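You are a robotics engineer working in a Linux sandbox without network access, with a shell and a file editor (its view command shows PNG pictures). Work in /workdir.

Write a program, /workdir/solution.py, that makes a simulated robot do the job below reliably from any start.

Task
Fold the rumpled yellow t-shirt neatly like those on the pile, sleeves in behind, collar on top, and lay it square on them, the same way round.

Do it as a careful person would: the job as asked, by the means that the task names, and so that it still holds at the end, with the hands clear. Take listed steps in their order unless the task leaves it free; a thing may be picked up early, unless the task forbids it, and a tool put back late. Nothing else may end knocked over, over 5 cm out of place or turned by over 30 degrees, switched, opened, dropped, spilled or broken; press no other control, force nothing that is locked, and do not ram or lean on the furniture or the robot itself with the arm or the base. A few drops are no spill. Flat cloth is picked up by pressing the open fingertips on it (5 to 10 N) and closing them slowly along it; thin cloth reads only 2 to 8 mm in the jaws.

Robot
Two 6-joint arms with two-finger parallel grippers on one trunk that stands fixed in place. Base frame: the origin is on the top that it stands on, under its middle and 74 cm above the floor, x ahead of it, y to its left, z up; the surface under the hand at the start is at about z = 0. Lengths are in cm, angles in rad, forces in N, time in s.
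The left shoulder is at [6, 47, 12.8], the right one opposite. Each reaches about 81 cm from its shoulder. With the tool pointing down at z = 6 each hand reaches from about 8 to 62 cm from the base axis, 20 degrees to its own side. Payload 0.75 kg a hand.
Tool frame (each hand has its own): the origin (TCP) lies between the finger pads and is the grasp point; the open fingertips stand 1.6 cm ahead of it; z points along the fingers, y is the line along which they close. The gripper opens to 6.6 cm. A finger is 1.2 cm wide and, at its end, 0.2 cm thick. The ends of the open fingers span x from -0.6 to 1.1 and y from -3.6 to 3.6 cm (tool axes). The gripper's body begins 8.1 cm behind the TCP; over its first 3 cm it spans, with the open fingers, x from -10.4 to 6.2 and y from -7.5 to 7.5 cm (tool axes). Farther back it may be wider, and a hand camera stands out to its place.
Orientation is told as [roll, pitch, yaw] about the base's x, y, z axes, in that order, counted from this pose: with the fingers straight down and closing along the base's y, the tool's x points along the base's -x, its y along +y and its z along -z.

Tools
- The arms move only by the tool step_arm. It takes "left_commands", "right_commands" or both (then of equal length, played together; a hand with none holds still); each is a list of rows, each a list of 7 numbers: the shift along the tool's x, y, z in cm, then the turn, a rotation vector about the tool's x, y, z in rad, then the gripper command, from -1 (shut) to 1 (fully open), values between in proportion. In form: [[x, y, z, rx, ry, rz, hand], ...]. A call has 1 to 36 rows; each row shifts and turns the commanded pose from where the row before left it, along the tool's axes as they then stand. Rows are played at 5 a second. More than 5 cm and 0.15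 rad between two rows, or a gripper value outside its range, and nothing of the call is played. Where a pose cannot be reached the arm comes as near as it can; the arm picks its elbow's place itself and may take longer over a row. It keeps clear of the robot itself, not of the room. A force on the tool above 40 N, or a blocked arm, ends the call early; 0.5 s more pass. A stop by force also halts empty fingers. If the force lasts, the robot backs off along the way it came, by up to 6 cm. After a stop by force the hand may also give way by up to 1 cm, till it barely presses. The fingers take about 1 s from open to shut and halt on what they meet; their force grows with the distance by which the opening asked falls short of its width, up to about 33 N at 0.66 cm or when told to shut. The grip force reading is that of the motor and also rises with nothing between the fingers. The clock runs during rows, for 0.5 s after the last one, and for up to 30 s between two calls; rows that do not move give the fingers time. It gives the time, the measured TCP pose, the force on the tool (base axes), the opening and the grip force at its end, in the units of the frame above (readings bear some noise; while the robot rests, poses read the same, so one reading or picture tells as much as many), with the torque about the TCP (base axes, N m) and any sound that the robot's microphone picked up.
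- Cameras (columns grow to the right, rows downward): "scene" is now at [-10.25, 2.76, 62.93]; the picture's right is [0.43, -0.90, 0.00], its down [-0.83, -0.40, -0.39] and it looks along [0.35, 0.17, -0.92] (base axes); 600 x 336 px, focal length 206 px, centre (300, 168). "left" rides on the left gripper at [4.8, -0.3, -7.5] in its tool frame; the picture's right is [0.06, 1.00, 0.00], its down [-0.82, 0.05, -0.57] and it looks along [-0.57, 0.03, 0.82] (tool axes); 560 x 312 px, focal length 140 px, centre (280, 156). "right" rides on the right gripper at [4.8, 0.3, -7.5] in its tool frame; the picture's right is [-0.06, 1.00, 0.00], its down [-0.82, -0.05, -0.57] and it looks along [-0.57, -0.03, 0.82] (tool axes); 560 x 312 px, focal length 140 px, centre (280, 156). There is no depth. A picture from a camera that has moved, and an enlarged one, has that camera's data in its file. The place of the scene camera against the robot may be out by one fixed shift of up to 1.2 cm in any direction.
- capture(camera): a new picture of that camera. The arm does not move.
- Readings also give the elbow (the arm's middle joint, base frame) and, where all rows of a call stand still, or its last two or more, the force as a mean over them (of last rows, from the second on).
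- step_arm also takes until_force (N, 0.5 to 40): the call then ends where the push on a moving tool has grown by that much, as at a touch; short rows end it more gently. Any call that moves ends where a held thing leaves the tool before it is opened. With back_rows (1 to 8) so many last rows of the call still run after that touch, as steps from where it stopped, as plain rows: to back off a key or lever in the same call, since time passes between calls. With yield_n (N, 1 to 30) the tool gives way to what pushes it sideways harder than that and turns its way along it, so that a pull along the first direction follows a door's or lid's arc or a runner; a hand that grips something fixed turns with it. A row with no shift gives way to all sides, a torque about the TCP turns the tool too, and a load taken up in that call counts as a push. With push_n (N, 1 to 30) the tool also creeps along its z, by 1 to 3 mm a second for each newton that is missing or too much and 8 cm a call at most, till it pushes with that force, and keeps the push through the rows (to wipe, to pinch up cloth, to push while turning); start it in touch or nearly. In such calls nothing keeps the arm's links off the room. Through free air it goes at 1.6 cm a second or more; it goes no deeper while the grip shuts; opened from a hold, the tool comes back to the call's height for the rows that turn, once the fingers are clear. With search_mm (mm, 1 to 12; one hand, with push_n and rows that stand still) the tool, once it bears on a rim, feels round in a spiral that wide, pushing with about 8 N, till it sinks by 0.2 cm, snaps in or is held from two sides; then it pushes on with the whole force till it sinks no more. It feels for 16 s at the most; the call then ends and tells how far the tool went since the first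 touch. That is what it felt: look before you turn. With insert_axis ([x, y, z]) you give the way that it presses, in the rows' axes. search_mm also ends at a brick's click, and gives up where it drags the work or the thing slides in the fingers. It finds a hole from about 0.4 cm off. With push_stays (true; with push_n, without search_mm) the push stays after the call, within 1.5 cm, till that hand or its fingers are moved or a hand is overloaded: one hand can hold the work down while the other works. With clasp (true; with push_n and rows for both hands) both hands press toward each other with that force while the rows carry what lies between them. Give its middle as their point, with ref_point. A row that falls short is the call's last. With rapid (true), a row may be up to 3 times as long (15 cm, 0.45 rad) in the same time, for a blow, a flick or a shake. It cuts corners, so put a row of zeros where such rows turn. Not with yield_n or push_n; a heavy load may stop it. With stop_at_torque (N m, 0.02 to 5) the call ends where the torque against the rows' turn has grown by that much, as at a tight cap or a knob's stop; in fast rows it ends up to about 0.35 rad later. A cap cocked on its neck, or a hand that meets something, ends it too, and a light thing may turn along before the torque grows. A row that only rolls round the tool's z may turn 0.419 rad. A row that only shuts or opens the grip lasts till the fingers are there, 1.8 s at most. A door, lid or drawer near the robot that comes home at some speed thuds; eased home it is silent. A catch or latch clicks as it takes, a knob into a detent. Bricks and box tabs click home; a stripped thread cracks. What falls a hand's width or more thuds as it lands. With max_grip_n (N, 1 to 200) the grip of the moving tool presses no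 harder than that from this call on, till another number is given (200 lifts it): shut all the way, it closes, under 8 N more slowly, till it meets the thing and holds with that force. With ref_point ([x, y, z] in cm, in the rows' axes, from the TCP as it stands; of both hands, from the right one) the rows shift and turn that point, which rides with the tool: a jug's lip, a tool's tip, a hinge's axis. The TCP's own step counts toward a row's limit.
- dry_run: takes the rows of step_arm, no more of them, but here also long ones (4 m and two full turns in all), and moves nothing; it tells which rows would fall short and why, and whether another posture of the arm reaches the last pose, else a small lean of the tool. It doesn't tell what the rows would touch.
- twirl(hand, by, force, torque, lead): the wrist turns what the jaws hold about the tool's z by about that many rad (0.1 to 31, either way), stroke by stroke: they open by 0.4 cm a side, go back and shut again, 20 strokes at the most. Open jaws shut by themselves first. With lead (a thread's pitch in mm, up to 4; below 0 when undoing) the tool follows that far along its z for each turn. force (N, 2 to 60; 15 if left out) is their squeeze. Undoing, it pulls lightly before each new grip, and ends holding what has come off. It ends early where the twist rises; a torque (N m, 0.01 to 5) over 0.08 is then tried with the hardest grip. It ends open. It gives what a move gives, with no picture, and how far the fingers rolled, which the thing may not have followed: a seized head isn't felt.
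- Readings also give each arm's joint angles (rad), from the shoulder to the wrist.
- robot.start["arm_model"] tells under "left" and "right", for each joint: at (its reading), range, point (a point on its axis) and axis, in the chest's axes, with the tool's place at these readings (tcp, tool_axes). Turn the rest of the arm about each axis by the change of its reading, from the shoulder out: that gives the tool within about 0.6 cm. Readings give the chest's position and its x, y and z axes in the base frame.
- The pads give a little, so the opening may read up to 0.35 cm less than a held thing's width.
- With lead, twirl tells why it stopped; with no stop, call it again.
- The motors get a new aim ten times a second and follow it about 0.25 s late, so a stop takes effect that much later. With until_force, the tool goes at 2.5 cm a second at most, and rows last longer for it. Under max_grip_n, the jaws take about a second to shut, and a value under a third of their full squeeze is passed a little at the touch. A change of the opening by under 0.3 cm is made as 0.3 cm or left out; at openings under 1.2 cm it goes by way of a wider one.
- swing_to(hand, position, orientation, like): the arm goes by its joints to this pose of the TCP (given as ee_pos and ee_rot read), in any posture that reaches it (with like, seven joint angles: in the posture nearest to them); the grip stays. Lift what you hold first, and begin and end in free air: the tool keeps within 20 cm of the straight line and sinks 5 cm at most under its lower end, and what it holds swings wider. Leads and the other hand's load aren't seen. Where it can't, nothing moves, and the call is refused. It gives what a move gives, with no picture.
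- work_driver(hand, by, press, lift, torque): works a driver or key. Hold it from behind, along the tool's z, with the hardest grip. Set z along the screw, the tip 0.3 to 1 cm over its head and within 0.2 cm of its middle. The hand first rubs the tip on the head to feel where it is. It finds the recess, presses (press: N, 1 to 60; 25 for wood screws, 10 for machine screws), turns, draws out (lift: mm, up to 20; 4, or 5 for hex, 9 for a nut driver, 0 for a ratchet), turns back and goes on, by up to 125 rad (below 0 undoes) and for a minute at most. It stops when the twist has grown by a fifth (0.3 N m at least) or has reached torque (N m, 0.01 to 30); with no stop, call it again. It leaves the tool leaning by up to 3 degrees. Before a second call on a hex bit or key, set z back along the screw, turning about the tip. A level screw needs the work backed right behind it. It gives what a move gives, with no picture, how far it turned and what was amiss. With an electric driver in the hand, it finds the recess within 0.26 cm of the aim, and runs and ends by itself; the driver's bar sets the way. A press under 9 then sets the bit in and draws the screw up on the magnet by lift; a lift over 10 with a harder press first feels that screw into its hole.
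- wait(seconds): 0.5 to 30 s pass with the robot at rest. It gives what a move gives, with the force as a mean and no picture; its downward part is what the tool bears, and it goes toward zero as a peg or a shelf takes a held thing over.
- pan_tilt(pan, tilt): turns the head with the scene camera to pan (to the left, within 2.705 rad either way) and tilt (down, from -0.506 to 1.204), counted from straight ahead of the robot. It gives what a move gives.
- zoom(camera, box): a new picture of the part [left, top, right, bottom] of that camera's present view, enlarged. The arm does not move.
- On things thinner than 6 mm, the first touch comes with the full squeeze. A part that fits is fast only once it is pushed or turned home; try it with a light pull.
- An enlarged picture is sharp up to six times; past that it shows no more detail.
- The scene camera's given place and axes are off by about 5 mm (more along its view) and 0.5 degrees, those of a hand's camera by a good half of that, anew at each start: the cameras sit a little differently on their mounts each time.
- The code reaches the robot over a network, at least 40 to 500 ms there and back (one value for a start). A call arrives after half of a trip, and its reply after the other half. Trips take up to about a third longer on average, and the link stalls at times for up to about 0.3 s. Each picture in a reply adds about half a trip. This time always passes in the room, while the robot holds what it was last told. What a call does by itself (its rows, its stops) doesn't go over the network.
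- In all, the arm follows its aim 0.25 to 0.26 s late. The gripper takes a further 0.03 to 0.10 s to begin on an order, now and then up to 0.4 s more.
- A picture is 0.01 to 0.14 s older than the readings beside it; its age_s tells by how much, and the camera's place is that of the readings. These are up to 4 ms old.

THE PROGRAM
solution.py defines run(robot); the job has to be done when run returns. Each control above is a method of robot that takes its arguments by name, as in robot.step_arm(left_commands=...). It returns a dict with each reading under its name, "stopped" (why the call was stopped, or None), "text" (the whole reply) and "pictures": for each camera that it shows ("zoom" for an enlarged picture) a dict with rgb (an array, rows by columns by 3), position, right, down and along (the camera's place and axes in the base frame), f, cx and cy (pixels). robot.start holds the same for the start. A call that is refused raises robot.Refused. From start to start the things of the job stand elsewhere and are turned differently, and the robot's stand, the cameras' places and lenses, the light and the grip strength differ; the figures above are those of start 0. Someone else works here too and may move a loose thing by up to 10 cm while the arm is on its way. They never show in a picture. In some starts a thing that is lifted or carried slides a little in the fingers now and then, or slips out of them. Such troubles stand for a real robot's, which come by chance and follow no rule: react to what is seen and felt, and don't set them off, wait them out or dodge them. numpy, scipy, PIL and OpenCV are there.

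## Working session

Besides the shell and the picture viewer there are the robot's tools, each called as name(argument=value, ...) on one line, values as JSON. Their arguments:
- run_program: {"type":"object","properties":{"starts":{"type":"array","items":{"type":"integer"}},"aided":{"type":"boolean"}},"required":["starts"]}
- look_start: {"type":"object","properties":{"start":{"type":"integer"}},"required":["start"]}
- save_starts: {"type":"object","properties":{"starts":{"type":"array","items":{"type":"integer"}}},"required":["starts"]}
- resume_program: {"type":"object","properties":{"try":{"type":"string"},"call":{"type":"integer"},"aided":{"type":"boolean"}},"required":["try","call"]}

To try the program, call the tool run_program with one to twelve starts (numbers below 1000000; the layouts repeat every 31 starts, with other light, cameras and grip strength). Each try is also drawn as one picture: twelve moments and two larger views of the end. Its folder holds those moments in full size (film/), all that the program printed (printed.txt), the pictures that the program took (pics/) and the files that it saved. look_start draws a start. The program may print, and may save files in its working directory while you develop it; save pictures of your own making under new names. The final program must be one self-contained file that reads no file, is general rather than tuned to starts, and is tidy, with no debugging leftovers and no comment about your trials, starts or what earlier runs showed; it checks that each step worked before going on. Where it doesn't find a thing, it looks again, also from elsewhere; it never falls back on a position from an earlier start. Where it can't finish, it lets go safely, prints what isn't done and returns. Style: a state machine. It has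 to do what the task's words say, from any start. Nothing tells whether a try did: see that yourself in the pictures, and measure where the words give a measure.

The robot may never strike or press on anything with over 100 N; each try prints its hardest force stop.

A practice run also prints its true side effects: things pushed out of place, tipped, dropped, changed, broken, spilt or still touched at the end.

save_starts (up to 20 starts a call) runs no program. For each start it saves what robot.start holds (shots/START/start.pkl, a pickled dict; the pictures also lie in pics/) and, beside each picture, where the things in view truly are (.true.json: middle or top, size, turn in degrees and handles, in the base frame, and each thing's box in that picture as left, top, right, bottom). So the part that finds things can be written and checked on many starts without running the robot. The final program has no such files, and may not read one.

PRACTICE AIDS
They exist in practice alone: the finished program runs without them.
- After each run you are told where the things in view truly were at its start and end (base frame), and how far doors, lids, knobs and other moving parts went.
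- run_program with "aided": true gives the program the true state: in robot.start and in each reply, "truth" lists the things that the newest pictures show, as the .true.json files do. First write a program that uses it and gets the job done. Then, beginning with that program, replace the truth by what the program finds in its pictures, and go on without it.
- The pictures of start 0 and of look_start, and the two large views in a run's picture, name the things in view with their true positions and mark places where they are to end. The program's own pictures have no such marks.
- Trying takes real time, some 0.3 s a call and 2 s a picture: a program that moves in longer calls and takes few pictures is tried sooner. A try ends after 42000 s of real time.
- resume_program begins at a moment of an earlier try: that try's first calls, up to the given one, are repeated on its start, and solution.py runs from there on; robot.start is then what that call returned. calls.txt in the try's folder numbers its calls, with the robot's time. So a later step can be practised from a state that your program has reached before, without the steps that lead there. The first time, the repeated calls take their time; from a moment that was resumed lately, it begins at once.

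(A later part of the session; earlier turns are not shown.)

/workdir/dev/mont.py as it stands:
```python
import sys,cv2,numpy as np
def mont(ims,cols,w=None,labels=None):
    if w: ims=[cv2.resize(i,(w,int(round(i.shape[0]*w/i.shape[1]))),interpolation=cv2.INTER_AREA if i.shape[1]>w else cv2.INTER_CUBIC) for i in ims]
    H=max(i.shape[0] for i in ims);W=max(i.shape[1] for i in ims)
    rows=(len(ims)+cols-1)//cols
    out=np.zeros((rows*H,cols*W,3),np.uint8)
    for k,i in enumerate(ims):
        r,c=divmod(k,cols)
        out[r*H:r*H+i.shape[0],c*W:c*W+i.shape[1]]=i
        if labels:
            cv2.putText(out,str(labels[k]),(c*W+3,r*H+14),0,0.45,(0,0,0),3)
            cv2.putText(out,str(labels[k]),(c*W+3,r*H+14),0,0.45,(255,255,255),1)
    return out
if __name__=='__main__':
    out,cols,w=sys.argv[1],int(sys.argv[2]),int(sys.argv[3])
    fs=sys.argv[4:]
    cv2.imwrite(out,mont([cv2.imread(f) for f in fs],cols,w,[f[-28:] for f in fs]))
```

```bash
cd /workdir; cat src/f_plan.py src/h_survey.py
```

```text
# ---------------------------------------------------------------- planning

TWIST_STEP = math.radians(10)
TWISTS = TWIST_STEP * np.arange(-14, 15)
TILTS = np.radians(np.arange(-30, 51, 5))
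LEANS = turn([(0, 0, 0)] + [angle * at_height(direction(azimuth), 0.0) for angle in np.radians(np.arange(12, 100, 12))
                            for azimuth in np.radians(np.arange(0, 360, 20))])


def pose_costs(side, point, axes, pile, partner=None):
    """How awkward poses are: out of reach, or near the post, the pile, the table or the other hand."""
    span, stoop, bend, forearm = arm_posture(side, point + 1.0 * UP, axes)
    roll = np.arctan2((forearm * axes[..., 1]).sum(-1), -(forearm * axes[..., 0]).sum(-1))
    cost = 8 * excess(span - WRIST_REACH + 0.3) + 0.1 * excess(span - 55) + 1000 * excess(stoop - STOOP + 0.02)
    cost += 100 * excess(bend - WRIST_BEND + 0.08)
    sideways = unit(np.cross(UP, forearm))
    droop = (np.cross(sideways, forearm) * axes[..., 2]).sum(-1)
    cost += 30 * excess(0.3 - droop) + 30 * excess(np.abs(roll) - 2.5)
    hull = point + np.swapaxes(axes @ GRIPPER_HULL.T, -1, -2)
    arm = (point - HAND * axes[..., 2])[..., None, :] - forearm[..., None, :] * np.array([[0], [9], [18]])
    cost += 0.2 * excess(16 - np.linalg.norm(arm[..., 0, :2] - SHOULDER[side][:2], axis=-1))
    gap = np.minimum(post_distance(hull).min(-1), post_distance(arm).min(-1) - 3.5)
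    cost += 0.5 * excess(5 - gap) + 15 * excess(2.8 - gap)
    cost += 5 * excess(1 - hull[..., 2].min(-1))
    if pile.distance(point) < 25 and point[2] < 25:
        cost += 5 * excess(2 - np.maximum(pile.distance(hull), hull[..., 2] - Pile.HEIGHT).min(-1))
    if partner is not None:
        middle = (point[:2] + partner[:2]) / 2
        cost += 3 * excess(((hull[..., :2] - middle) @ unit(partner[:2] - middle)).max(-1) + 2.5)
    return cost + (1.0 if point[2] < 10 else 0.3) * (1 + axes[..., 2, 2]) + (point[2] < 10) * 2 * axes[..., 2, 1] ** 2


def easiest_cost(side, point, pile, partner):
    return float(pose_costs(side, point, LEANS @ tool_axes(bearing(side, point) + TWISTS[::4, None], 0.0), pile, partner).min())


class Pinch:
    """Where the fingers are to pinch, and the heading of the line along which they close."""

    def __init__(self, point, closing, height=0.3, strictness=4.0):
        self.point, self.closing, self.strictness = at_height(point, height), closing, strictness


class Plan:
    """Poses for one hand or two along legs of points, so that the cloth in the fingers is twisted little.

    A hand starts with a Pinch or from the pose in which it holds cloth already. A leg gives each
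    hand an array of points.
    """

    def __init__(self, pile, starts, legs, twist_cost=1.0):
        sides = list(starts)
        first = {side: start.point if isinstance(start, Pinch) else start[0] for side, start in starts.items()}
        lines = {side: np.vstack([first[side]] + [leg[side] for leg in legs]) for side in sides}
        ends = np.cumsum([0] + [len(leg[sides[0]]) for leg in legs])
        between = lines[sides[0]] - lines[sides[-1]]
        turns = np.unwrap(np.arctan2(between[:, 1], between[:, 0]))
        self.cost, poses = 0.0, {}
        for side in sides:
            partners = lines[OTHER[side]] if len(sides) == 2 else [None] * len(turns)
            cost, axes = self._axes_along(pile, side, starts[side], lines[side], partners, turns, twist_cost)
            self.cost += cost
            poses[side] = list(zip(lines[side], axes))
        self.starts = {side: poses[side][0] for side in sides}
        self.legs = [{side: poses[side][a + 1:b + 1] for side in sides} for a, b in zip(ends, ends[1:])]

    @staticmethod
    def _axes_along(pile, side, start, points, partners, turns, twist_cost):
        """Chooses first the yaw at each point and then the lean, each time for the whole way at once."""
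        pinching = isinstance(start, Pinch)
        natural = (start.closing - QUARTER if pinching else yaw_of(start[1])) + turns - turns[0]
        bearings = np.unwrap([bearing(side, point) for point in points])
        yaws = list((bearings + wrapped(natural - bearings, TWIST_STEP))[:, None] + TWISTS)
        options = [LEANS @ tool_axes(yaw[:, None], 0.0) for yaw in yaws]
        if pinching:
            options[0] = tool_axes(yaws[0][:, None], TILTS)
            first = start.strictness * wrapped(yaws[0] - natural[0], math.pi) ** 2 + 0.15 * TWISTS ** 2
        else:
            yaws[0] = bearings[:1] + wrapped(natural[0] - bearings[0])
            options[0], first = start[1][None, None], 0.0
        costs = [pose_costs(side, *stop) for stop in zip(points, options, itertools.repeat(pile), partners)]
        twists = [after - before[:, None] for before, after in zip(yaws, yaws[1:])]
        total, chosen = cheapest_chain(
            [first + costs[0].min(1)] + [0.35 * (cost.min(1) + 0.05 * TWISTS ** 2) for cost in costs[1:]],
            [3 * twist_cost * (twist - shared) ** 2 + 50 * excess(np.abs(twist) - 1)
             for twist, shared in zip(twists, np.diff(turns))])
        options = [option[index] for option, index in zip(options, chosen)]
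        _, leans = cheapest_chain([cost[index] * (1 if k else 4) for k, (cost, index) in enumerate(zip(costs, chosen))],
                                  [6 * (1 - before[..., 2] @ after[..., 2].T) for before, after in zip(options, options[1:])])
        return total, [option[index] for option, index in zip(options, leans)]


def cheapest_chain(costs, step_costs):
    """One choice from each list of costs, so that they and the steps between them cost least: (cost, choices)."""
    total, came_from = costs[0], []
    for cost, step in zip(costs[1:], step_costs):
        ways = total[:, None] + step
        came_from.append(ways.argmin(0))
        total = ways.min(0) + cost
    chosen = [total.argmin()]
    for links in reversed(came_from):
        chosen.insert(0, links[chosen[0]])
    return float(total.min()), chosen


def slope_down(length, drag, end_height=1.2):
    """The profile, as (way still to go, height), on which hanging cloth of this length is laid down."""
    share = np.linspace(0, 1, 9)
    return np.stack([(length + drag) * (1 - share), end_height + (length + 2.5 - end_height) * (1 - share ** 1.35)], -1)


def lay_points(spot, way, profile):
    """The points of a hand that follows a profile along a way and ends above spot."""
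    return at_height(np.asarray(spot)[:2] - profile[:, :1] * way, profile[:, 1])


def post_gap(side, points, height):
    """How far ahead of the post an arm passes on its way to points at this height; negative if it passes behind."""
    shoulder = SHOULDER[side][:2]
    offset = points[..., :2] - shoulder
    post = POST_FOOT[:2] + np.multiply.outer((height + 8) / POST_TOP[2], (POST_TOP - POST_FOOT)[:2]) - shoulder
    share = np.clip((offset * post).sum(-1) / ((offset * offset).sum(-1) + 1e-6), 0, 1)
    nearest = share[..., None] * offset - post
    return np.linalg.norm(nearest, axis=-1) * np.where((share < 1) & (nearest[..., 0] < 0), -1, 1)


def detour(side, points):
    """The shifts that take points out of the zone above the shoulder and keep the arm off the post."""
    offset = points[..., :2] - SHOULDER[side][:2]
    shift = unit(offset) * np.maximum(20 - np.linalg.norm(offset, axis=-1, keepdims=True), 0)
    shift[..., 0] += 1.2 * np.maximum(15 - post_gap(side, points, points[..., 2]), 0)
    return at_height(shift, 0.0)


def with_detour(ways, weights):
    """The ways of two hands, shifted alike as far as either of them needs it."""
    left, right = (detour(side, ways[side]) for side in SIDES)
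    shift = np.where(np.abs(left) > np.abs(right), left, right) * np.reshape(weights, (-1, 1))
    return {side: way + shift for side, way in ways.items()}


def lift_points(starts, ends, count=6):
    """Ways on which two hands rise early, turn about each other and keep the cloth between them spread."""
    share = np.linspace(0, 1, count + 1)[1:]
    first, last = (pair["left"] - pair["right"] for pair in (starts, ends))
    angles = heading(first) + share ** 1.5 * wrapped(heading(last) - heading(first))
    spans = np.interp(share, (0, 1), (np.linalg.norm(first[:2]), np.linalg.norm(last[:2])))
    start, end = sum(starts.values()) / 2, sum(ends.values()) / 2
    middles = start + (end - start) * np.stack([share ** 1.5, share ** 1.5, 1 - (1 - share) ** 2], -1)
    ways = {side: middles + at_height(SIGN[side] * spans[:, None] / 2 * direction(angles), 0.0) for side in SIDES}
    return with_detour(ways, np.minimum(3 * (1 - share), 1))


def hang_and_lay(starts, ends, way, profile):
    """Two legs: from the pinches up into a hang, and from there down along a profile to the ends."""
    lay = {side: lay_points(ends[side], way, profile) for side in SIDES}
    raised = {side: at_height(starts[side], max(starts[side][2], 3) + 1) for side in SIDES}
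    lift = lift_points(raised, {side: lay[side][0] for side in SIDES})
    return [{side: np.vstack([raised[side], lift[side]]) for side in SIDES}, {side: lay[side][1:] for side in SIDES}]


# ---------------------------------------------------------------- where to work

def reach_cost(side, points, height=0.0):
    """How awkward it is for a hand to work above these points of the table."""
    distance = np.linalg.norm(points - SHOULDER[side][:2], axis=-1)
    stretch = np.hypot(distance, max(height - 13, 0)) - 0.5 * min(height, 14)
    return (0.01 * excess(stretch - 56) + 0.5 * excess(stretch - 69) + 0.2 * excess(22 - distance)
            + 0.5 * excess(12 - post_gap(side, points, height)))


def pair_cost(points, height=0.0):
    """How awkward it is for both hands to work above their points at once."""
    cost = 30 * excess(-0.1 - unit(points["left"] - points["right"])[..., 1])
    for side in SIDES:
        arm, other = (points[each] - SHOULDER[side][:2] for each in (side, OTHER[side]))
        share = np.clip((other * arm).sum(-1) / ((arm * arm).sum(-1) + 1e-6), 0, 1)
        cost += reach_cost(side, points[side], height)
        cost += 0.1 * excess(13 - np.linalg.norm(other - share[..., None] * arm, axis=-1))
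    return cost


def snug_cost(points):
    """How awkward it is for hands that work close together to lean away from each other."""
    return sum(20 * excess(0.2 - (unit(points[side] - points[OTHER[side]])
                                  * unit(SHOULDER[side][:2] - points[side])).sum(-1)) for side in SIDES)


def cost_of(option):
    return option[0]


def both_ways(first, second):
    """The two ways to share two things out between the hands."""
    return [{"left": first, "right": second}, {"left": second, "right": first}]


class Floor:
    """How ill each point of the table suits cloth that only lies there, and cloth that has to be seen and pinched."""

    def __init__(self, eyes):
        points, edge = TABLE_GRID.points(), eyes.table.top.field
        things = np.minimum(eyes.table.things.field, eyes.pile.distance(points))
        hidden = eyes.behind_pile(eyes.PILE_MARGIN).field
        self.blocked = excess(1.5 - things) + 0.03 * excess(5 - things)
        self.loose = 0.15 * np.minimum(self.blocked, 16) + 0.08 * np.clip(edge + 2, 0, 12) + 0.1 * np.clip(2 - hidden, 0, 4)
        self.firm = excess(2.5 - np.minimum(things, hidden)) + excess(edge + 2.5) + 0.05 * excess(edge + 6)
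        self.middles = points[(self.firm < 0.5) & (np.abs(points[..., 1]) < 44) & (points[..., 0] > 0) & (points % 2 == 0).all(-1)]
        room = np.minimum(things, -edge) - 0.3 * np.linalg.norm(points - (25, 0), axis=-1)
        self.middle = points.reshape(-1, 2)[room.argmax()]


def sampled(field, points):
    cells = np.clip(np.round(TABLE_GRID.cells(points)).astype(int), 0, np.array(TABLE_GRID.shape) - 1)
    return field[cells[..., 0], cells[..., 1]]


class Places:
    """The frames in which the shirt lies fairly free on the table, with the cost of each.

    The shirt is given by the points of its body and by those of its sleeves, which may ride up on things.
    """

    def __init__(self, floor, body, sleeves):
        self.floor, footprint = floor, np.vstack([body, sleeves])
        origins, angles, costs = [], [], []
        for angle in np.radians(np.arange(-180, 180, 7.5)):
            turned = Frame((0, 0), angle).world(footprint)
            origins.append(floor.middles - turned.mean(0))
            angles.append(np.full(len(floor.middles), angle))
            points = origins[-1][:, None] + turned
            costs.append(sampled(floor.loose, points).sum(1) + sampled(floor.blocked, points[:, :len(body)]).max(1)
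                         + 0.01 * np.linalg.norm(floor.middles - (20, 0), axis=1))
        costs = np.concatenate(costs)
        kept = costs < costs.min() + 30
        self.origins, self.angles, self.costs = np.vstack(origins)[kept], np.concatenate(angles)[kept], costs[kept]
        self.v = direction(self.angles)
        self.u = self.v[:, ::-1] * (1, -1)

    def world(self, local):
        return self.origins + local[0] * self.u + local[1] * self.v

    def pair(self, spots, shift=(0, 0), height=0.0):
        """The cost in each frame of having the hands above these spots."""
        return pair_cost({side: self.world(np.add(spot, shift)) for side, spot in spots.items()}, height)

    def firm(self, *spots):
        """The cost in each frame of needing these spots on the table and in plain view."""
        return sum(sampled(self.floor.firm, self.world(spot)) for spot in spots)

    def lay(self, spots, way, profile):
        """The cost in each frame of laying cloth down along a way, with the hands ending on these spots."""
        return self.pair(spots) + self.pair(spots, -profile[0, 0] * np.array(way), profile[0, 1])

    def best(self, costs):
        total = self.costs + costs
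        return float(total.min()), Frame(self.origins[total.argmin()], self.angles[total.argmin()])


def lattice(us, vs):
    return np.array([(u, v) for u in us for v in vs], float)


# The shirt's parts and pinches in its own frame, and the ways of the hands as (way still to go, height).
BODY = lattice(np.linspace(-HALF_WIDTH, HALF_WIDTH, 9), np.linspace(-LENGTH, -2, 11))
SLEEVES = np.array([(way * u, v) for way in (1, -1) for u, v in ((19, -7), (24, -10), (18, -12), (21.5, -14), (19, -18))])
DIAGONAL = Frame((-4.75, -26.75), -2.25)
TOP_PINCH, HEM_PINCH = -3.3, 2.0 - LENGTH
SHOULDER_SPOT, CORNER_SPOT = (12.3, -4.0), (13.4, HEM_PINCH)
SHEET_SLOPE = slope_down(40, 6)
DIAGONAL_SLOPE = slope_down(30, 6, 1.5)
TRAIL_SLOPE = slope_down(51, 4, 6)
FIRST_FOLD_SLOPE = np.array([(41, 35.5), (35, 32), (29, 25.5), (23, 18.5), (16, 13), (10, 8.2), (5, 4.5), (0, 1.0)])
SECOND_FOLD_RISE = np.array([(1, 5), (4, 10), (8, 14), (12, 15.3), (19, 15.3)])
SECOND_FOLD_SLOPE = np.array([(14, 11.8), (9.5, 8.2), (4.7, 4.4), (0, 1.0)])
HALF_FOLD_RISE = np.array([(1, 4), (5, 10), (10, 17), (14, 24)])


def fold_spots(way, top_hand):
    """The ends of a side's crease, shared out between the hands."""
    return {top_hand: np.array([way * CREASE, TOP_PINCH]), OTHER[top_hand]: np.array([way * CREASE, HEM_PINCH])}


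def across(spot, right_hand):
    """A spot on the shirt's right and its mirror image, shared out between the hands."""
    return {right_hand: np.array(spot), OTHER[right_hand]: np.array(spot) * (-1, 1)}


class Survey:
    """The best places on this table for each step, as (cost, frame), with an eye to the steps that follow."""

    def __init__(self, eyes):
        self.pile, self.floor = eyes.pile, Floor(eyes)
        self.edge_of = {side: -int(SIGN[side]) if self.pile.frame.v[0] > 0 else int(SIGN[side]) for side in SIDES}
        self.strips = {key: place for way in (1, -1) for key, place in self._strips(way).items()}

    def _strips(self, way):
        """Where to lay the shirt as its first side is folded, by that side and the hand at the collar."""
        body = BODY.copy()
        body[:, 0] = way * np.minimum(way * body[:, 0], CREASE)
        places = Places(self.floor, np.unique(body, axis=0), SLEEVES[way * SLEEVES[:, 0] < 0])
        later = np.minimum(*(places.pair(spots) + places.pair(spots, (way * 19, 0), 15)
                             for spots in (fold_spots(-way, side) for side in SIDES)))
        later += places.firm(*lattice((-CREASE, CREASE), (TOP_PINCH, -22, HEM_PINCH)), (0, 0), (0, -LENGTH))
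        middle = {side: (7 * self.edge_of[side], -22) for side in SIDES}
        later += places.pair(middle) + places.pair(middle, (0, 14), 24)
        later += snug_cost({side: places.world(spot) for side, spot in middle.items()})
        later += 0.3 * wrapped(places.angles - self.pile.frame.angle) ** 2
        return {(way, side): places.best(later + places.lay(fold_spots(way, side), (way, 0), FIRST_FOLD_SLOPE))
                for side in SIDES}

    def _flat(self):
        """The places for the whole shirt, and the cost in each of going on to fold it."""
        places = Places(self.floor, BODY, SLEEVES)
        later = np.min([cost + places.pair(fold_spots(way, side))
                        + places.firm(*fold_spots(way, side).values(), (way * 14, -LENGTH), (way * 14, -30))
                        for (way, side), (cost, _) in self.strips.items()], 0)
        return places, later + places.firm((-8, 0), (8, 0))

    @functools.cache
    def sheet(self, spot, right_hand):
        """Where to lay the whole shirt, held by its shoulders or by the corners of its hem."""
        places, later = self._flat
        way = (0, 1 if spot == SHOULDER_SPOT else -1)
        return places.best(later + places.lay(across(spot, right_hand), way, SHEET_SLOPE))

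    @functools.cache
    def diagonal(self, first, way):
        """Where to lay the shirt out between a cuff, in the first hand and on this side, and the far corner of its hem."""
        def placed(points):
            local = DIAGONAL.local(points)
            return np.stack([way * local[..., 0], -np.abs(local[..., 1])], -1)

        places = Places(self.floor, placed(BODY[DIAGONAL.local(BODY)[:, 1] < 1]), placed(SLEEVES))
        later = np.minimum(*(places.pair({side: placed(spot) for side, spot in across(SHOULDER_SPOT, hand).items()})
                             + self.sheet(SHOULDER_SPOT, hand)[0] for hand in SIDES))
        later += places.firm(*placed(lattice((-12, 0, 12), [-2])))
        if way < 0:
            later += 10 + min(self.sheet(CORNER_SPOT, hand)[0] for hand in SIDES) - min(self.strips.values(), key=cost_of)[0]
        return places.best(later + places.lay(across((way * 24, 0), first), (0, 1), DIAGONAL_SLOPE))

    @functools.cache
    def trail(self, side):
        """Where one hand draws the hanging shirt out, so that the other hand reaches its far end."""
        places = Places(self.floor, lattice((-6, 0, 6), np.arange(-48, -5, 4)), lattice([0], (-4, 0)))
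        costs = sum(places.pair({side: (0, 0), OTHER[side]: (0, v)}) + places.firm((0, v)) for v in (-48, -38))
        costs += reach_cost(side, places.world((0, -TRAIL_SLOPE[0, 0])), TRAIL_SLOPE[0, 1])
        costs += min(self.diagonal(side, way)[0] for way in (1, -1))
        return places.best(costs + 4 * (1 - np.cos(places.angles - SIGN[side] * math.pi / 4)))


def onto_pile(pile, spots):
    """The hands' ways that comb the hanging halves over the pile's collar edge and end on these spots.

    Where the hands cannot get beyond that edge, they come in aslant and draw the shirt square at the end.
    """
    options = []
    for slant, beyond in itertools.product((0, 0.1, -0.1, 0.2, -0.2, 0.3, -0.3), (7.0, 4.0, 1.5)):
        profile = np.array([(22 + beyond, 24), (22 + beyond, 22.5 - beyond / 2), (18, 17), (11, 10.8),
                            (5, 5), (2, 2.8), (0, 1.8)]) + (0, Pile.HEIGHT)
        pivot = min(spots.values(), key=lambda spot: slant * spot[0])
        frame = pile.frame.moved(pivot, slant).moved(-pivot)
        ways = {side: lay_points(frame.world(spot), -frame.v, profile) for side, spot in spots.items()}
        for side, spot in spots.items():
            ways[side][-1, :2] = pile.frame.world(spot)
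        cost = sum(easiest_cost(side, ways[side][k], pile, ways[OTHER[side]][k]) for side in SIDES for k in (1, 2))
        options.append((cost + 15 * abs(slant) - 0.4 * beyond, ways))
    return min(options, key=cost_of)[1]
```

```bash
cd /workdir; cat dev/layer.py dev/variants.py dev/sheet.py; for s in 9 24 3; do echo == $s; cut -c1-200 runs/013_start$s/log.txt | grep -v '^ *step\|^ *mv' | head -5; done; ls runs/013_start9
```

```text
# ================================================================ development layer
import os, re, sys, time, traceback
np.set_printoptions(precision=1, suppress=True, linewidth=220)


class Spy:
    def __init__(S, r): S.r = r; S.start = r.start; S.Refused = r.Refused; S.n = 0; S.t = r.start.get('time', 0); S.last = None; S.slow = 0
    def __getattr__(S, k):
        f = getattr(S.r, k)
        def g(**a):
            t = time.time(); o = f(**a); S.n += 1; dt = time.time() - t
            if dt > 330: print('   SLOW', S.n, k, '%.1f s sim %.0f s real' % (o.get('time', S.t) - S.t, dt), flush=True)
            S.t = o.get('time', S.t)
            if k in ('step_arm', 'swing_to'):
                S.last = o; extra = [l for l in o.get('text', '').split('\n') if not re.match(r'(time|left_|right_|chest|head|left joints|right joints)', l)]
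                if extra: print('   TEXT', S.n, ' / '.join(extra)[:330], flush=True)
            return o
        return g


class Canvas:
    def __init__(S, view, frame, half=32, ppc=7, z=0.4):
        S.f = frame; S.half = half; S.ppc = ppc; t = (np.arange(2 * half * ppc) + .5) / ppc - half
        S.im = view.sample(view.rgb, at_height(S.f.world(np.stack(np.meshgrid(t, -t), -1)), z))[..., ::-1].copy()
    def px(S, p): l = S.f.local(p); return np.round(np.stack([l[..., 0] + S.half, S.half - l[..., 1]], -1) * S.ppc - .5).astype(np.int32)
    def dot(S, p, col, r=3):
        for q in np.atleast_2d(S.px(np.array(p))): cv2.circle(S.im, tuple(map(int, q)), r, col, -1)


class DevHands(Hands):
    def _press_and_shut(S, points, depth):
        a = S.arms; L = []; flush = a.flush
        def logged(): flush(); L.append({s: (a.place(s) - p, a.lag(s)[2], a.reading[s + '_ft_force'][2]) for s, p in points.items()})
        L.append({s: (a.place(s) - p, a.lag(s)[2], a.reading[s + '_ft_force'][2]) for s, p in points.items()}); a.flush = logged; t = S.job.robot.t
        try: super()._press_and_shut(points, depth)
        finally: a.flush = flush
        for s, p in points.items():
            print('     press %s r=%.0f tilt=%.0f' % (s[0], np.linalg.norm((p - SHOULDER[s])[:2]), np.degrees(np.linalg.norm(lean_of(a.aim[s][1])))), ' > '.join('z%.1f lag%.1f F%.0f' % (l[s][0][2] + p[2], l[s][1], l[s][2]) for l in L), 'err', L[-1][s][0][:2], 'w=%.2f' % a.width(s), '%.1fs' % (S.job.robot.t - t), flush=True)
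            S.job.dots.append((a.place(s), (0, 0, 255)))
    def carry(S, leg, speed, rest=0):
        a = S.arms; j = S.job
        if j.V.get('verbose'):
            c = [max(float(pose_costs(s, *leg[s][k], j.eyes.pile, leg[OTHER[s]][k][0] if len(leg) == 2 else None)) for s in leg) for k in range(len(next(iter(leg.values()))))]
            if max(c) > 6: print('     costs', np.round(c))
        super().carry(leg, speed, rest)
        if j.V.get('verbose') == 1: print('     carry', j.clock(), ' | '.join('%s %s lag%s w%.2f q%s' % (s[0], a.place(s), a.lag(s), a.width(s), np.array(a.reading[s + '_joint angles'])[[0, 1, 3, 4, 5, 6]]) for s in leg))
        if rest and j.last_move is State.LAY_ON_PILE and not j.puppet: j.snap('above', (a.place('left') + a.place('right')) / 2 - 11 * UP, 18, SIDES)
    def lay(S, leg, speed, exact=1):
        super().lay(leg, speed, exact); a = S.arms; j = S.job
        print('     laid', j.clock(), ' | '.join('%s err%s w%.2f' % (s[0], a.place(s) - leg[s][-1][0], a.width(s)) for s in leg), flush=True); j.dots = j.dots[-2:] * (j.last_move is State.FOLD_SECOND_SIDE) + [(a.place(s), (255, 0, 0)) for s in leg]
        if j.last_move is State.LAY_ON_PILE and not j.puppet: j.snap('onpile')


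class Dev(Job):
    def __init__(S, robot, V, puppet=None):
        super().__init__(Spy(robot)); S.V = V; S.hands = DevHands(S.arms); S.hands.job = S; S.t0 = time.time(); S.k = 0; S.dots = []; S.puppet = puppet
        for k, v in V.items():
            for o in (S, S.hands):
                if hasattr(o, k): setattr(o, k, v)
            if k in globals(): globals()[k] = np.array(v) if isinstance(v, list) else v
        for st in State: setattr(S, st.value, S.wrap(st, getattr(S, st.value)))
    def clock(S): return '[%d] %.0fs/%.0f' % (S.robot.n, S.robot.t, time.time() - S.t0)
    def wrap(S, st, f):
        def g():
            if st is not State.ASSESS: print(S.clock(), st.name, flush=True)
            try: r = f()
            except (Setback, S.robot.Refused):
                a = S.arms; print('   SETBACK', S.clock(), ' | '.join('%s %s w%.2f q%s' % (s[0], a.place(s), a.width(s), np.array(a.reading[s + '_joint angles'])[[0, 1, 3, 4, 5, 6]]) for s in SIDES), flush=True)
                if not S.puppet: S.snap('setback')
                raise
            if S.puppet: S.puppet.after(st, S)
            return r
        return g
    def save(S, tag, im): S.k += 1; cv2.imwrite(f'd{S.k:02d}_{tag}.png', im)
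    def snap(S, tag, pt=None, m=20, hands=()):
        e = S.eyes
        if pt is None: S.save(tag, S.robot.capture(camera='scene')['pictures']['scene']['rgb'][:, 130:470, ::-1].copy())
        else: S.save(tag, e.enlarge(np.array([pt + m * UP * .7, pt - m * UP * .7]), m * .6)['rgb'][:, 132:468, ::-1].copy())
        for s in hands: S.save(tag + '_' + s, S.robot.capture(camera=s)['pictures'][s]['rgb'][:, 100:460, ::-1].copy())
    def calibrate(S):
        if S.puppet: S.eyes.turn_head(); S.hands.go(Hands.REST, dict.fromkeys(SIDES, 0.0)); S.eyes.calibrated = True; return State.ASSESS
        r = super().calibrate(); print('   cal', [round(float(x), 4) for x in S.eyes.correction]); return r
    def _cheapest(S, options):
        best = min(options, key=lambda o: o[0] + o[1].cost); p = best[1]
        print('   plan', [(round(float(o[0]), 1), round(o[1].cost, 1)) for o in options], [(x.world((0, -21)).round().tolist(), round(math.degrees(x.angle))) if isinstance(x, Frame) else x for x in best[2:]],
              {s[0]: [(round(math.degrees(yaw_of(R))), round(math.degrees(np.linalg.norm(lean_of(R))))) for _, R in [p.starts[s]] + [l[s][-1] for l in p.legs]] for s in p.starts}, flush=True)
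        S.plan = p
        if S.puppet: S.puppet.planned(S, best)
        return super()._cheapest(options)
    def _draw_trail(S):
        r = super()._draw_trail()
        if S.puppet: S.puppet.trail(*r)
        return r
    def assess(S):
        S.trunk = None; folded = S.folded; first = S.survey is None; r = super().assess(); s = S.sight; t = S.trunk
        if first: print('   pile', S.eyes.pile.frame.origin, '%.0f' % math.degrees(S.eyes.pile.frame.angle), 'strips', {f'{k[0]}{k[1][0]}': (round(c, 1), F.world((0, -21)).round().tolist(), round(math.degrees(F.angle))) for k, (c, F) in S.survey.strips.items()})
        o = '%s look area %.0f print %.0f' % (S.clock(), s.silhouette.area, len(s.print) / 36)
        if not S.folded: o += ' collar %.2f hems %s' % (likely_collars(s.silhouette)[0][0], [round(h[0], 1) for h in likely_hems(s.silhouette)[:2]])
        if t: o += ' | folded %s len %.1f top %.1f hem(r %.2f s %.2f) ' % (folded, t.length, t.top, t.hem.roughness, t.hem.slope) + ' '.join('side%d(%.1f..%.1f r %.2f b %.1f%s)' % (w, t.reach(w, -5), t.reach(w, -40), e.roughness, e.bulge, '' if e.seen else ' unseen') for w, e in t.sides.items()) + ' print %s' % t.frame.local(s.print_middle)
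        print(o, flush=True)
        if t:
            C = Canvas(s.view, t.frame.moved((0, -21)), 26, 9, .8)
            for u in (-9.45, 9.45): C.dot(t.frame.world([(u, v) for v in range(-44, 3, 3)]), (255, 255, 255), 1)
            C.dot(t.frame.origin, (0, 255, 0), 2)
        else: C = Canvas(s.view, Frame(s.silhouette.centre, 0))
        for p, c in S.dots[-4:]: C.dot(p[:2], c)
        S.dots = []; S.save('look_' + r.value, C.im); return r
    def check_pile(S):
        r = super().check_pile()
        if not S.puppet:
            e = S.eyes; e.capture(); Pf = e.pile.frame; v = e.close_up(at_height(Pf.origin, 7), 17); C = Canvas(v, Pf, 20, 11, 8); C.dot(resampled(e.pile.corners()[:4, :2], 1.5), (0, 0, 255), 1); S.save('end', C.im)
            print('   END pile', [round(float(x), 2) for x in (*Pf.origin, Pf.angle)], r)
        return r
    def done(S):
        super().done()
        if not S.puppet:
            s = 'left' if S.eyes.pile.frame.origin[1] > 0 else 'right'; q = at_height(S.eyes.pile.frame.origin, 7); S.hands.go({s: outward(s, q + at_height(10 * unit((SHOULDER[s] - q)[:2]), 9), .9)})
            S.save('side', S.robot.capture(camera=s)['pictures'][s]['rgb'][:, 124:436, ::-1].copy()); S.hands.park()


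def run(robot):
    out = sys.stdout; sys.stdout = open('log.txt', 'w'); no = int((re.findall(r'start(\d+)', os.getcwd()) or [0])[-1]); V = {**BASE, **VAR.get(no % 31, {})}; print(VAR.get(no % 31))
    puppet = Puppet(robot, True, V) if V.get('air') else None; job = Dev(puppet or robot, V, puppet)
    try: job.run()
    except Exception: traceback.print_exc(file=sys.stdout); print('CRASH', job.clock())
    print('FINISHED', job.clock(), 'setbacks', job.setbacks); sys.stdout.flush(); sys.stdout = out


BASE = dict(air=0, verbose=1, TIME_LIMIT=135, MOST_SETBACKS=2, refolds=10)
VAR = {5: dict(PRESS_DEPTH=1.0), 9: dict(PRESS_DEPTH=1.0, HALF_OPENING=5.5), 14: dict(SWEEP=0.0, RELEASE=2.5),
       24: dict(SLACK=0.0, FOLD_MARGIN=1.0), 25: dict(SECOND_FOLD_RISE=[(1, 5), (4, 10), (8, 15), (12, 17.5), (19, 17.5)]),
       30: dict(HALF_INSET=3.0)}
import sys,glob,cv2,numpy as np,re
sys.path.insert(0,'/workdir/dev')
from mont import mont
# sheet.py run starts(comma) regex cols width
run,starts,pat,cols,w=sys.argv[1],sys.argv[2].split(','),sys.argv[3],int(sys.argv[4]),int(sys.argv[5])
ims=[];lab=[]
for s in starts:
    for f in sorted(glob.glob(f'/workdir/runs/{run}_start{s}/d[0-9]*.png')):
        n=f.split('/')[-1][1:-4]
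        if re.search(pat,n): im=cv2.imread(f); ims.append(cv2.resize(im,(w,w),interpolation=cv2.INTER_AREA)); lab.append(f'{s}:{n}')
cv2.imwrite('/workdir/view/a.png',mont(ims,cols,None,lab)); print(len(ims))
== 9
{'PRESS_DEPTH': 1.0, 'HALF_OPENING': 5.5}
[0] 0s/0 CALIBRATE
   cal [-0.4484, 0.3669, 0.0033, -0.0046, -0.0012, -0.0063]
   pile [ 26.3 -23.3] 17 strips {'1l': (2.7, [33.0, 10.0], 38), '1r': (5.2, [17.0, 10.0], -68), '-1l': (7.0, [31.0, 15.0], 45), '-1r': (4.0, [23.0, 11.0], -60)}
[12] 11s/47 look area 359 print 0 collar 0.30 hems [52.9]
== 24
{'SLACK': 0.0, 'FOLD_MARGIN': 1.0}
[0] 0s/0 CALIBRATE
   cal [-0.4128, 0.2367, -0.1724, -0.004, -0.0012, 0.0025]
   pile [ 13.5 -23. ] -2 strips {'1l': (3.0, [33.0, 10.0], 38), '1r': (5.2, [19.0, 10.0], -68), '-1l': (4.9, [28.0, 12.0], 60), '-1r': (2.9, [37.0, 2.0], -38)}
[12] 12s/62 look area 371 print 0 collar 0.31 hems []
== 3
None
[0] 0s/0 CALIBRATE
   cal [-0.7733, -0.2373, 0.8619, -0.0051, 0.0035, 0.0005]
   pile [13.1 23.2] 180 strips {'1l': (16.7, [27.0, -9.0], 90), '1r': (6.9, [17.0, -12.0], -112), '-1l': (8.8, [23.0, -10.0], 105), '-1r': (7.0, [21.0, -14.0], -112)}
[12] 12s/56 look area 356 print 0 collar 0.29 hems [38.3]
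d01_look_shake_out.png
d02_look_lay_by_shoulders.png
d03_setback.png
d04_look_lay_by_shoulders.png
d05_look_fold_first_side.png
d06_look_fold_second_side.png
d07_look_lay_on_pile.png
log.txt
pics
printed.txt
solution.py
```

```bash
cd /workdir; for s in 9 24 3; do echo == $s; grep -v 'carry\|strips' runs/013_start$s/log.txt | cut -c1-250; done
```

```text
== 9
{'PRESS_DEPTH': 1.0, 'HALF_OPENING': 5.5}
[0] 0s/0 CALIBRATE
   cal [-0.4484, 0.3669, 0.0033, -0.0046, -0.0012, -0.0063]
[12] 11s/47 look area 359 print 0 collar 0.30 hems [52.9]
[12] 11s/47 SHAKE_OUT
   plan [(4.8, 0.3), (12.2, 0.9)] ['left', ([34.0, 17.0], 38)] {'l': [(-49, 10), (-49, 72), (-49, 12)]}
   SLOW 15 step_arm 3.4 s sim 417 s real
     press l r=37 tilt=10 z3.1 lag0.1 F3 > z0.4 lag0.6 F14 > z0.3 lag1.0 F16 err [-0.3 -1.1] w=0.40 4.7s
   SLOW 16 step_arm 4.1 s sim 517 s real
   plan [(4.6, 0.5), (16.2, 0.7)] [] {'l': [(-49, 12), (-9, 48), (-9, 12)], 'r': [(56, 15), (95, 24), (95, 12)]}
     press r r=59 tilt=15 z2.4 lag-0.5 F4 > z0.0 lag-0.2 F4 > z-0.1 lag0.4 F8 err [0.6 0.1] w=0.18 3.5s
[30] 54s/2544 look area 984 print 17 collar 0.12 hems [11.5, 18.2]
[30] 54s/2544 LAY_BY_SHOULDERS
   plan [(141.8, 995.2), (5.6, 1.2)] [([31.0, 12.0], 7)] {'r': [(85, 45), (63, 48), (63, 36)], 'l': [(-37, 15), (-58, 24), (-58, 12)]}
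     press r r=69 tilt=45 z2.9 lag0.0 F2 > z-0.3 lag-0.1 F3 > z-0.5 lag0.8 F7 err [0.2 0.3] w=0.00 4.6s
     press l r=28 tilt=15 z3.2 lag0.3 F2 > z0.5 lag1.0 F20 > z0.4 lag1.3 F21 err [ 0.9 -0.7] w=0.22 4.6s
     press r r=69 tilt=45 z1.0 lag-1.9 F-1 > z0.7 lag-1.0 F3 > z0.3 lag-0.9 F2 err [ 0.4 -0. ] w=0.00 3.3s
   SETBACK [36] 68s/3000 l [31.  32.3  0.4] w0.22 q[ 0.5 -0.1  2.5  0.1  0.4 -0.2] | r [42.3 11.9  0.3] w0.00 q[ 0.9  0.9  0.9  0.6  0.7 -1. ]
lay_by_shoulders: the fingers caught no cloth
[37] 68s/3009 RECOVER
[46] 80s/3260 look area 986 print 18 collar 0.10 hems [12.7, 17.0]
[46] 80s/3260 LAY_BY_SHOULDERS
   plan [(145.5, 1047.5), (5.8, 1.2)] [([31.0, 12.0], 7)] {'r': [(85, 50), (63, 48), (63, 36)], 'l': [(-37, 15), (-59, 24), (-59, 12)]}
     press r r=70 tilt=50 z2.1 lag-0.8 F3 > z-0.3 lag-0.9 F4 > z-0.3 lag0.2 F8 err [-0.6  0.7] w=0.20 8.5s
     press l r=28 tilt=15 z3.7 lag0.8 F4 > z0.5 lag1.5 F26 > z0.4 lag1.7 F28 err [ 1.1 -1.3] w=0.30 8.5s
[57] 111s/4362 look area 1403 print 62 collar 0.12 hems [0.5, 9.9] | folded () len 42.6 top 1.0 hem(r 0.10 s -0.01) side-1(15.9..15.8 r 0.06 b 0.1) side1(16.1..15.7 r 0.07 b 0.1) print [  0.1 -14.2]
[57] 111s/4362 FOLD_FIRST_SIDE
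   plan [(2.8, 1.7), (6.4, 3.7), (10.1, 11.3), (104.2, 701.9)] [1, ([33.0, 10.0], 38)] {'l': [(4, 25), (38, 12), (38, 12)], 'r': [(4, 5), (38, 84), (38, 24)]}
   SLOW 61 step_arm 7.3 s sim 399 s real
     press l r=60 tilt=25 z3.3 lag0.4 F3 > z2.5 lag0.3 F3 > z0.1 lag0.6 F6 > z0.1 lag1.2 F9 err [ 0.2 -0.5] w=0.32 9.2s
     press r r=49 tilt=5 z2.4 lag-0.5 F3 > z1.7 lag-0.5 F2 > z-0.1 lag-0.3 F6 > z-0.2 lag0.4 F13 err [0.  0.4] w=0.32 9.2s
     laid [65] 137s/5384 l err[0.1 0.2 0. ] w0.26 | r err[-0.3 -0.3  0. ] w0.26
[68] 142s/5481 look area 1197 print 66 | folded (1,) len 43.2 top 1.0 hem(r 0.12 s 0.03) side-1(15.9..15.2 r 0.09 b 0.1) side1(10.9..10.3 r 0.14 b 0.4) print [  0.5 -14.2]
[68] 142s/5481 FOLD_SECOND_SIDE
   plan [(0.0, 0.7), (109.5, 968.8)] [] {'l': [(37, 0), (37, 24), (37, 0)], 'r': [(37, 0), (37, 0), (37, 0)]}
   SLOW 72 step_arm 7.5 s sim 511 s real
     press l r=41 tilt=0 z3.6 lag0.7 F2 > z2.1 lag-0.1 F0 > z0.4 lag0.6 F4 > z0.3 lag0.8 F8 err [ 0.  -0.3] w=0.32 9.5s
     press r r=51 tilt=0 z2.7 lag-0.2 F3 > z1.9 lag-0.3 F3 > z0.0 lag-0.1 F8 > z-0.2 lag0.5 F14 err [0.  0.5] w=0.24 9.5s
     laid [75] 163s/6478 l err[0.2 0.  0.3] w0.32 | r err[ 0.1 -0.1 -0.2] w0.24
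[79] 169s/6586 look area 861 print 63 | folded (1, -1) len 42.7 top 1.6 hem(r 0.17 s 0.24) side-1(8.5..8.4 r 0.24 b 0.7) side1(11.8..11.7 r 0.52 b 0.5) print [  2.1 -13.4]
[79] 169s/6586 LAY_ON_PILE
   plan [(0.0, 1.4)] [] {'l': [(-56, 30), (-56, 36)], 'r': [(124, 35), (124, 72)]}
== 24
{'SLACK': 0.0, 'FOLD_MARGIN': 1.0}
[0] 0s/0 CALIBRATE
   cal [-0.4128, 0.2367, -0.1724, -0.004, -0.0012, 0.0025]
[12] 12s/62 look area 371 print 0 collar 0.31 hems []
[12] 12s/62 SHAKE_OUT
   plan [(5.1, 0.3), (9.7, 0.9)] ['left', ([34.0, 17.0], 38)] {'l': [(-50, 10), (-50, 72), (-50, 12)]}
   SLOW 15 step_arm 3.3 s sim 420 s real
     press l r=39 tilt=10 z3.5 lag0.5 F3 > z0.3 lag0.9 F11 > z0.3 lag1.1 F12 err [-0.2 -0.9] w=0.40 4.7s
   SLOW 16 step_arm 4.4 s sim 493 s real
   plan [(4.8, 0.6), (15.5, 0.6)] [] {'l': [(-50, 12), (-17, 60), (-17, 12)], 'r': [(49, 20), (82, 24), (82, 12)]}
   SETBACK [22] 40s/2349 l [50.9 29.9  6.1] w0.40 q[ 0.3  0.4  1.5  0.2  1.1 -0.7] | r [16.2 11.9 -0.1] w3.20 q[ 1.5  0.8  1.1 -0.3  1.   0.7]
shake_out: the controller broke the call off; the robot may have moved
[23] 40s/2366 RECOVER
[32] 59s/2819 look area 609 print 0 collar 0.33 hems []
[32] 59s/2819 SHAKE_OUT
   plan [(5.1, 0.4), (9.7, 0.5)] ['left', ([34.0, 17.0], 38)] {'l': [(-117, 20), (-87, 72), (-57, 12)]}
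     press l r=35 tilt=20 z3.1 lag0.1 F3 > z0.3 lag0.4 F8 > z0.2 lag0.7 F10 err [ 0.5 -0.5] w=0.43 4.3s
   plan [(4.8, 0.5), (15.5, 0.4)] [] {'l': [(-57, 12), (-42, 60), (-42, 12)], 'r': [(61, 10), (77, 24), (77, 12)]}
     press r r=57 tilt=10 z2.3 lag-0.6 F3 > z-0.2 lag-0.6 F8 > z-0.2 lag-0.1 F8 err [0.2 0.2] w=0.32 3.6s
   SLOW 44 step_arm 4.2 s sim 342 s real
[49] 102s/4778 look area 843 print 0 collar 0.08 hems [14.6, 16.8]
[49] 102s/4778 LAY_BY_SHOULDERS
   plan [(5.1, 2.2), (5.2, 1.9)] [([31.0, 10.0], 0)] {'r': [(50, 10), (4, 48), (4, 24)], 'l': [(-18, 10), (-124, 24), (-124, 12)]}
   SLOW 53 step_arm 7.6 s sim 413 s real
     press r r=59 tilt=10 z2.3 lag-0.6 F3 > z1.2 lag-1.0 F2 > z-0.1 lag-0.8 F4 > z-0.0 lag-0.3 F5 err [-0.2  0.6] w=0.25 9.7s
     press l r=55 tilt=10 z2.7 lag-0.2 F2 > z2.1 lag-0.1 F2 > z0.3 lag0.4 F8 > z0.2 lag0.4 F10 err [ 0.2 -0.2] w=0.22 9.7s
[60] 134s/6015 look area 1343 print 54 collar 0.21 hems [2.3, 11.1] | folded () len 42.5 top 1.6 hem(r 0.44 s 0.09) side-1(16.6..14.3 r 0.07 b 0.2) side1(11.9..15.2 r 0.16 b 0.1) print [ -0.9 -15.1]
[60] 134s/6015 FOLD_FIRST_SIDE
   plan [(3.6, 2.1), (5.5, 2.5), (7.4, 9.5), (58.0, 264.5)] [1, ([33.0, 10.0], 38)] {'l': [(-4, 35), (38, 12), (38, 12)], 'r': [(-4, 5), (38, 84), (38, 24)]}
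     press l r=64 tilt=35 z2.9 lag-0.0 F3 > z2.1 lag-0.1 F3 > z0.9 lag1.0 F8 > z0.8 lag0.4 F7 err [ 0.3 -0. ] w=0.29 4.8s
     press r r=48 tilt=5 z2.4 lag-0.5 F3 > z1.8 lag-0.4 F3 > z-0.3 lag-0.5 F3 > z-0.5 lag0.0 F10 err [0.  0.1] w=0.22 4.8s
     laid [68] 157s/7083 l err[0.2 0.2 0.1] w0.29 | r err[-0.2 -0.2  0.1] w0.22
[71] 162s/7292 look area 1175 print 52 | folded (1,) len 41.9 top 1.2 hem(r 0.28 s -0.06) side-1(15.2..15.3 r 0.41 b 0.8) side1(10.6..11.0 r 0.12 b 0.2) print [ -0.7 -14.4]
[71] 162s/7292 FOLD_SECOND_SIDE
   plan [(0.0, 0.6), (116.2, 1149.2)] [] {'l': [(37, 5), (37, 24), (37, 12)], 'r': [(37, 0), (37, 0), (37, 0)]}
== 3
None
[0] 0s/0 CALIBRATE
   cal [-0.7733, -0.2373, 0.8619, -0.0051, 0.0035, 0.0005]
[12] 12s/56 look area 356 print 0 collar 0.29 hems [38.3]
[12] 12s/56 SHAKE_OUT
   plan [(51.3, 1.9), (28.2, 0.7)] ['right', ([27.0, -25.0], -60)] {'r': [(9, 15), (39, 84), (39, 12)]}
     press r r=36 tilt=15 z3.4 lag0.4 F3 > z0.3 lag0.8 F13 > z0.1 lag0.9 F13 err [0.2 0.3] w=0.16 3.8s
   SLOW 16 step_arm 4.1 s sim 409 s real
   plan [(27.6, 0.2), (58.2, 0.4)] [] {'r': [(39, 12), (45, 0), (45, 0)], 'l': [(-59, 10), (-83, 12), (-83, 12)]}
   SLOW 23 step_arm 7.1 s sim 413 s real
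     press l r=57 tilt=10 z2.9 lag-0.0 F4 > z0.3 lag0.5 F7 > z0.3 lag0.6 F8 err [0.7 0. ] w=0.00 8.4s
   SLOW 26 step_arm 7.3 s sim 465 s real
     press l r=57 tilt=10 z2.4 lag-0.5 F2 > z0.3 lag-0.0 F4 > z0.1 lag0.5 F9 err [ 0.3 -0.2] w=0.42 8.4s
[32] 66s/3210 look area 1110 print 61 collar 0.32 hems [6.9, 16.7] | folded () len 29.4 top 0.9 hem(r 5.62 s 0.00) side-1(30.9..-4.8 r 0.81 b 1.3) side1(24.8..2.5 r 0.60 b 1.0) print [ -1.7 -13.7]
[32] 66s/3210 SHAKE_OUT
   plan [(51.3, 313.4), (28.2, 0.6)] ['right', ([27.0, -25.0], -60)] {'r': [(92, 20), (72, 84), (52, 12)]}
     press r r=33 tilt=20 z3.4 lag0.4 F3 > z0.7 lag1.2 F20 > z0.6 lag0.9 F16 err [0.  0.6] w=0.42 8.7s
   plan [(27.6, 0.3), (58.2, 0.4)] [] {'r': [(52, 12), (38, 0), (38, 0)], 'l': [(-60, 5), (-94, 12), (-94, 12)]}
   SETBACK [44] 97s/5237 l [19.6 -6.5  0.3] w3.16 q[ 1.3  0.8  1.1 -0.   1.2  0.3] | r [ 37.2 -42.9   6.1] w0.36 q[-0.  -0.1  2.2  0.3  1.  -1. ]
shake_out: the controller broke the call off; the robot may have moved
[45] 97s/5251 RECOVER
[54] 116s/5766 look area 495 print 16 collar 0.30 hems [51.2]
[54] 116s/5766 SHAKE_OUT
   plan [(51.3, 3042.4), (28.2, 0.3)] ['right', ([27.0, -25.0], -60)] {'r': [(4, 0), (34, 72), (34, 12)]}
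```

```bash
cd /workdir; python dev/sheet.py 013 9,24,3 . 7 280
```

```text
17
```

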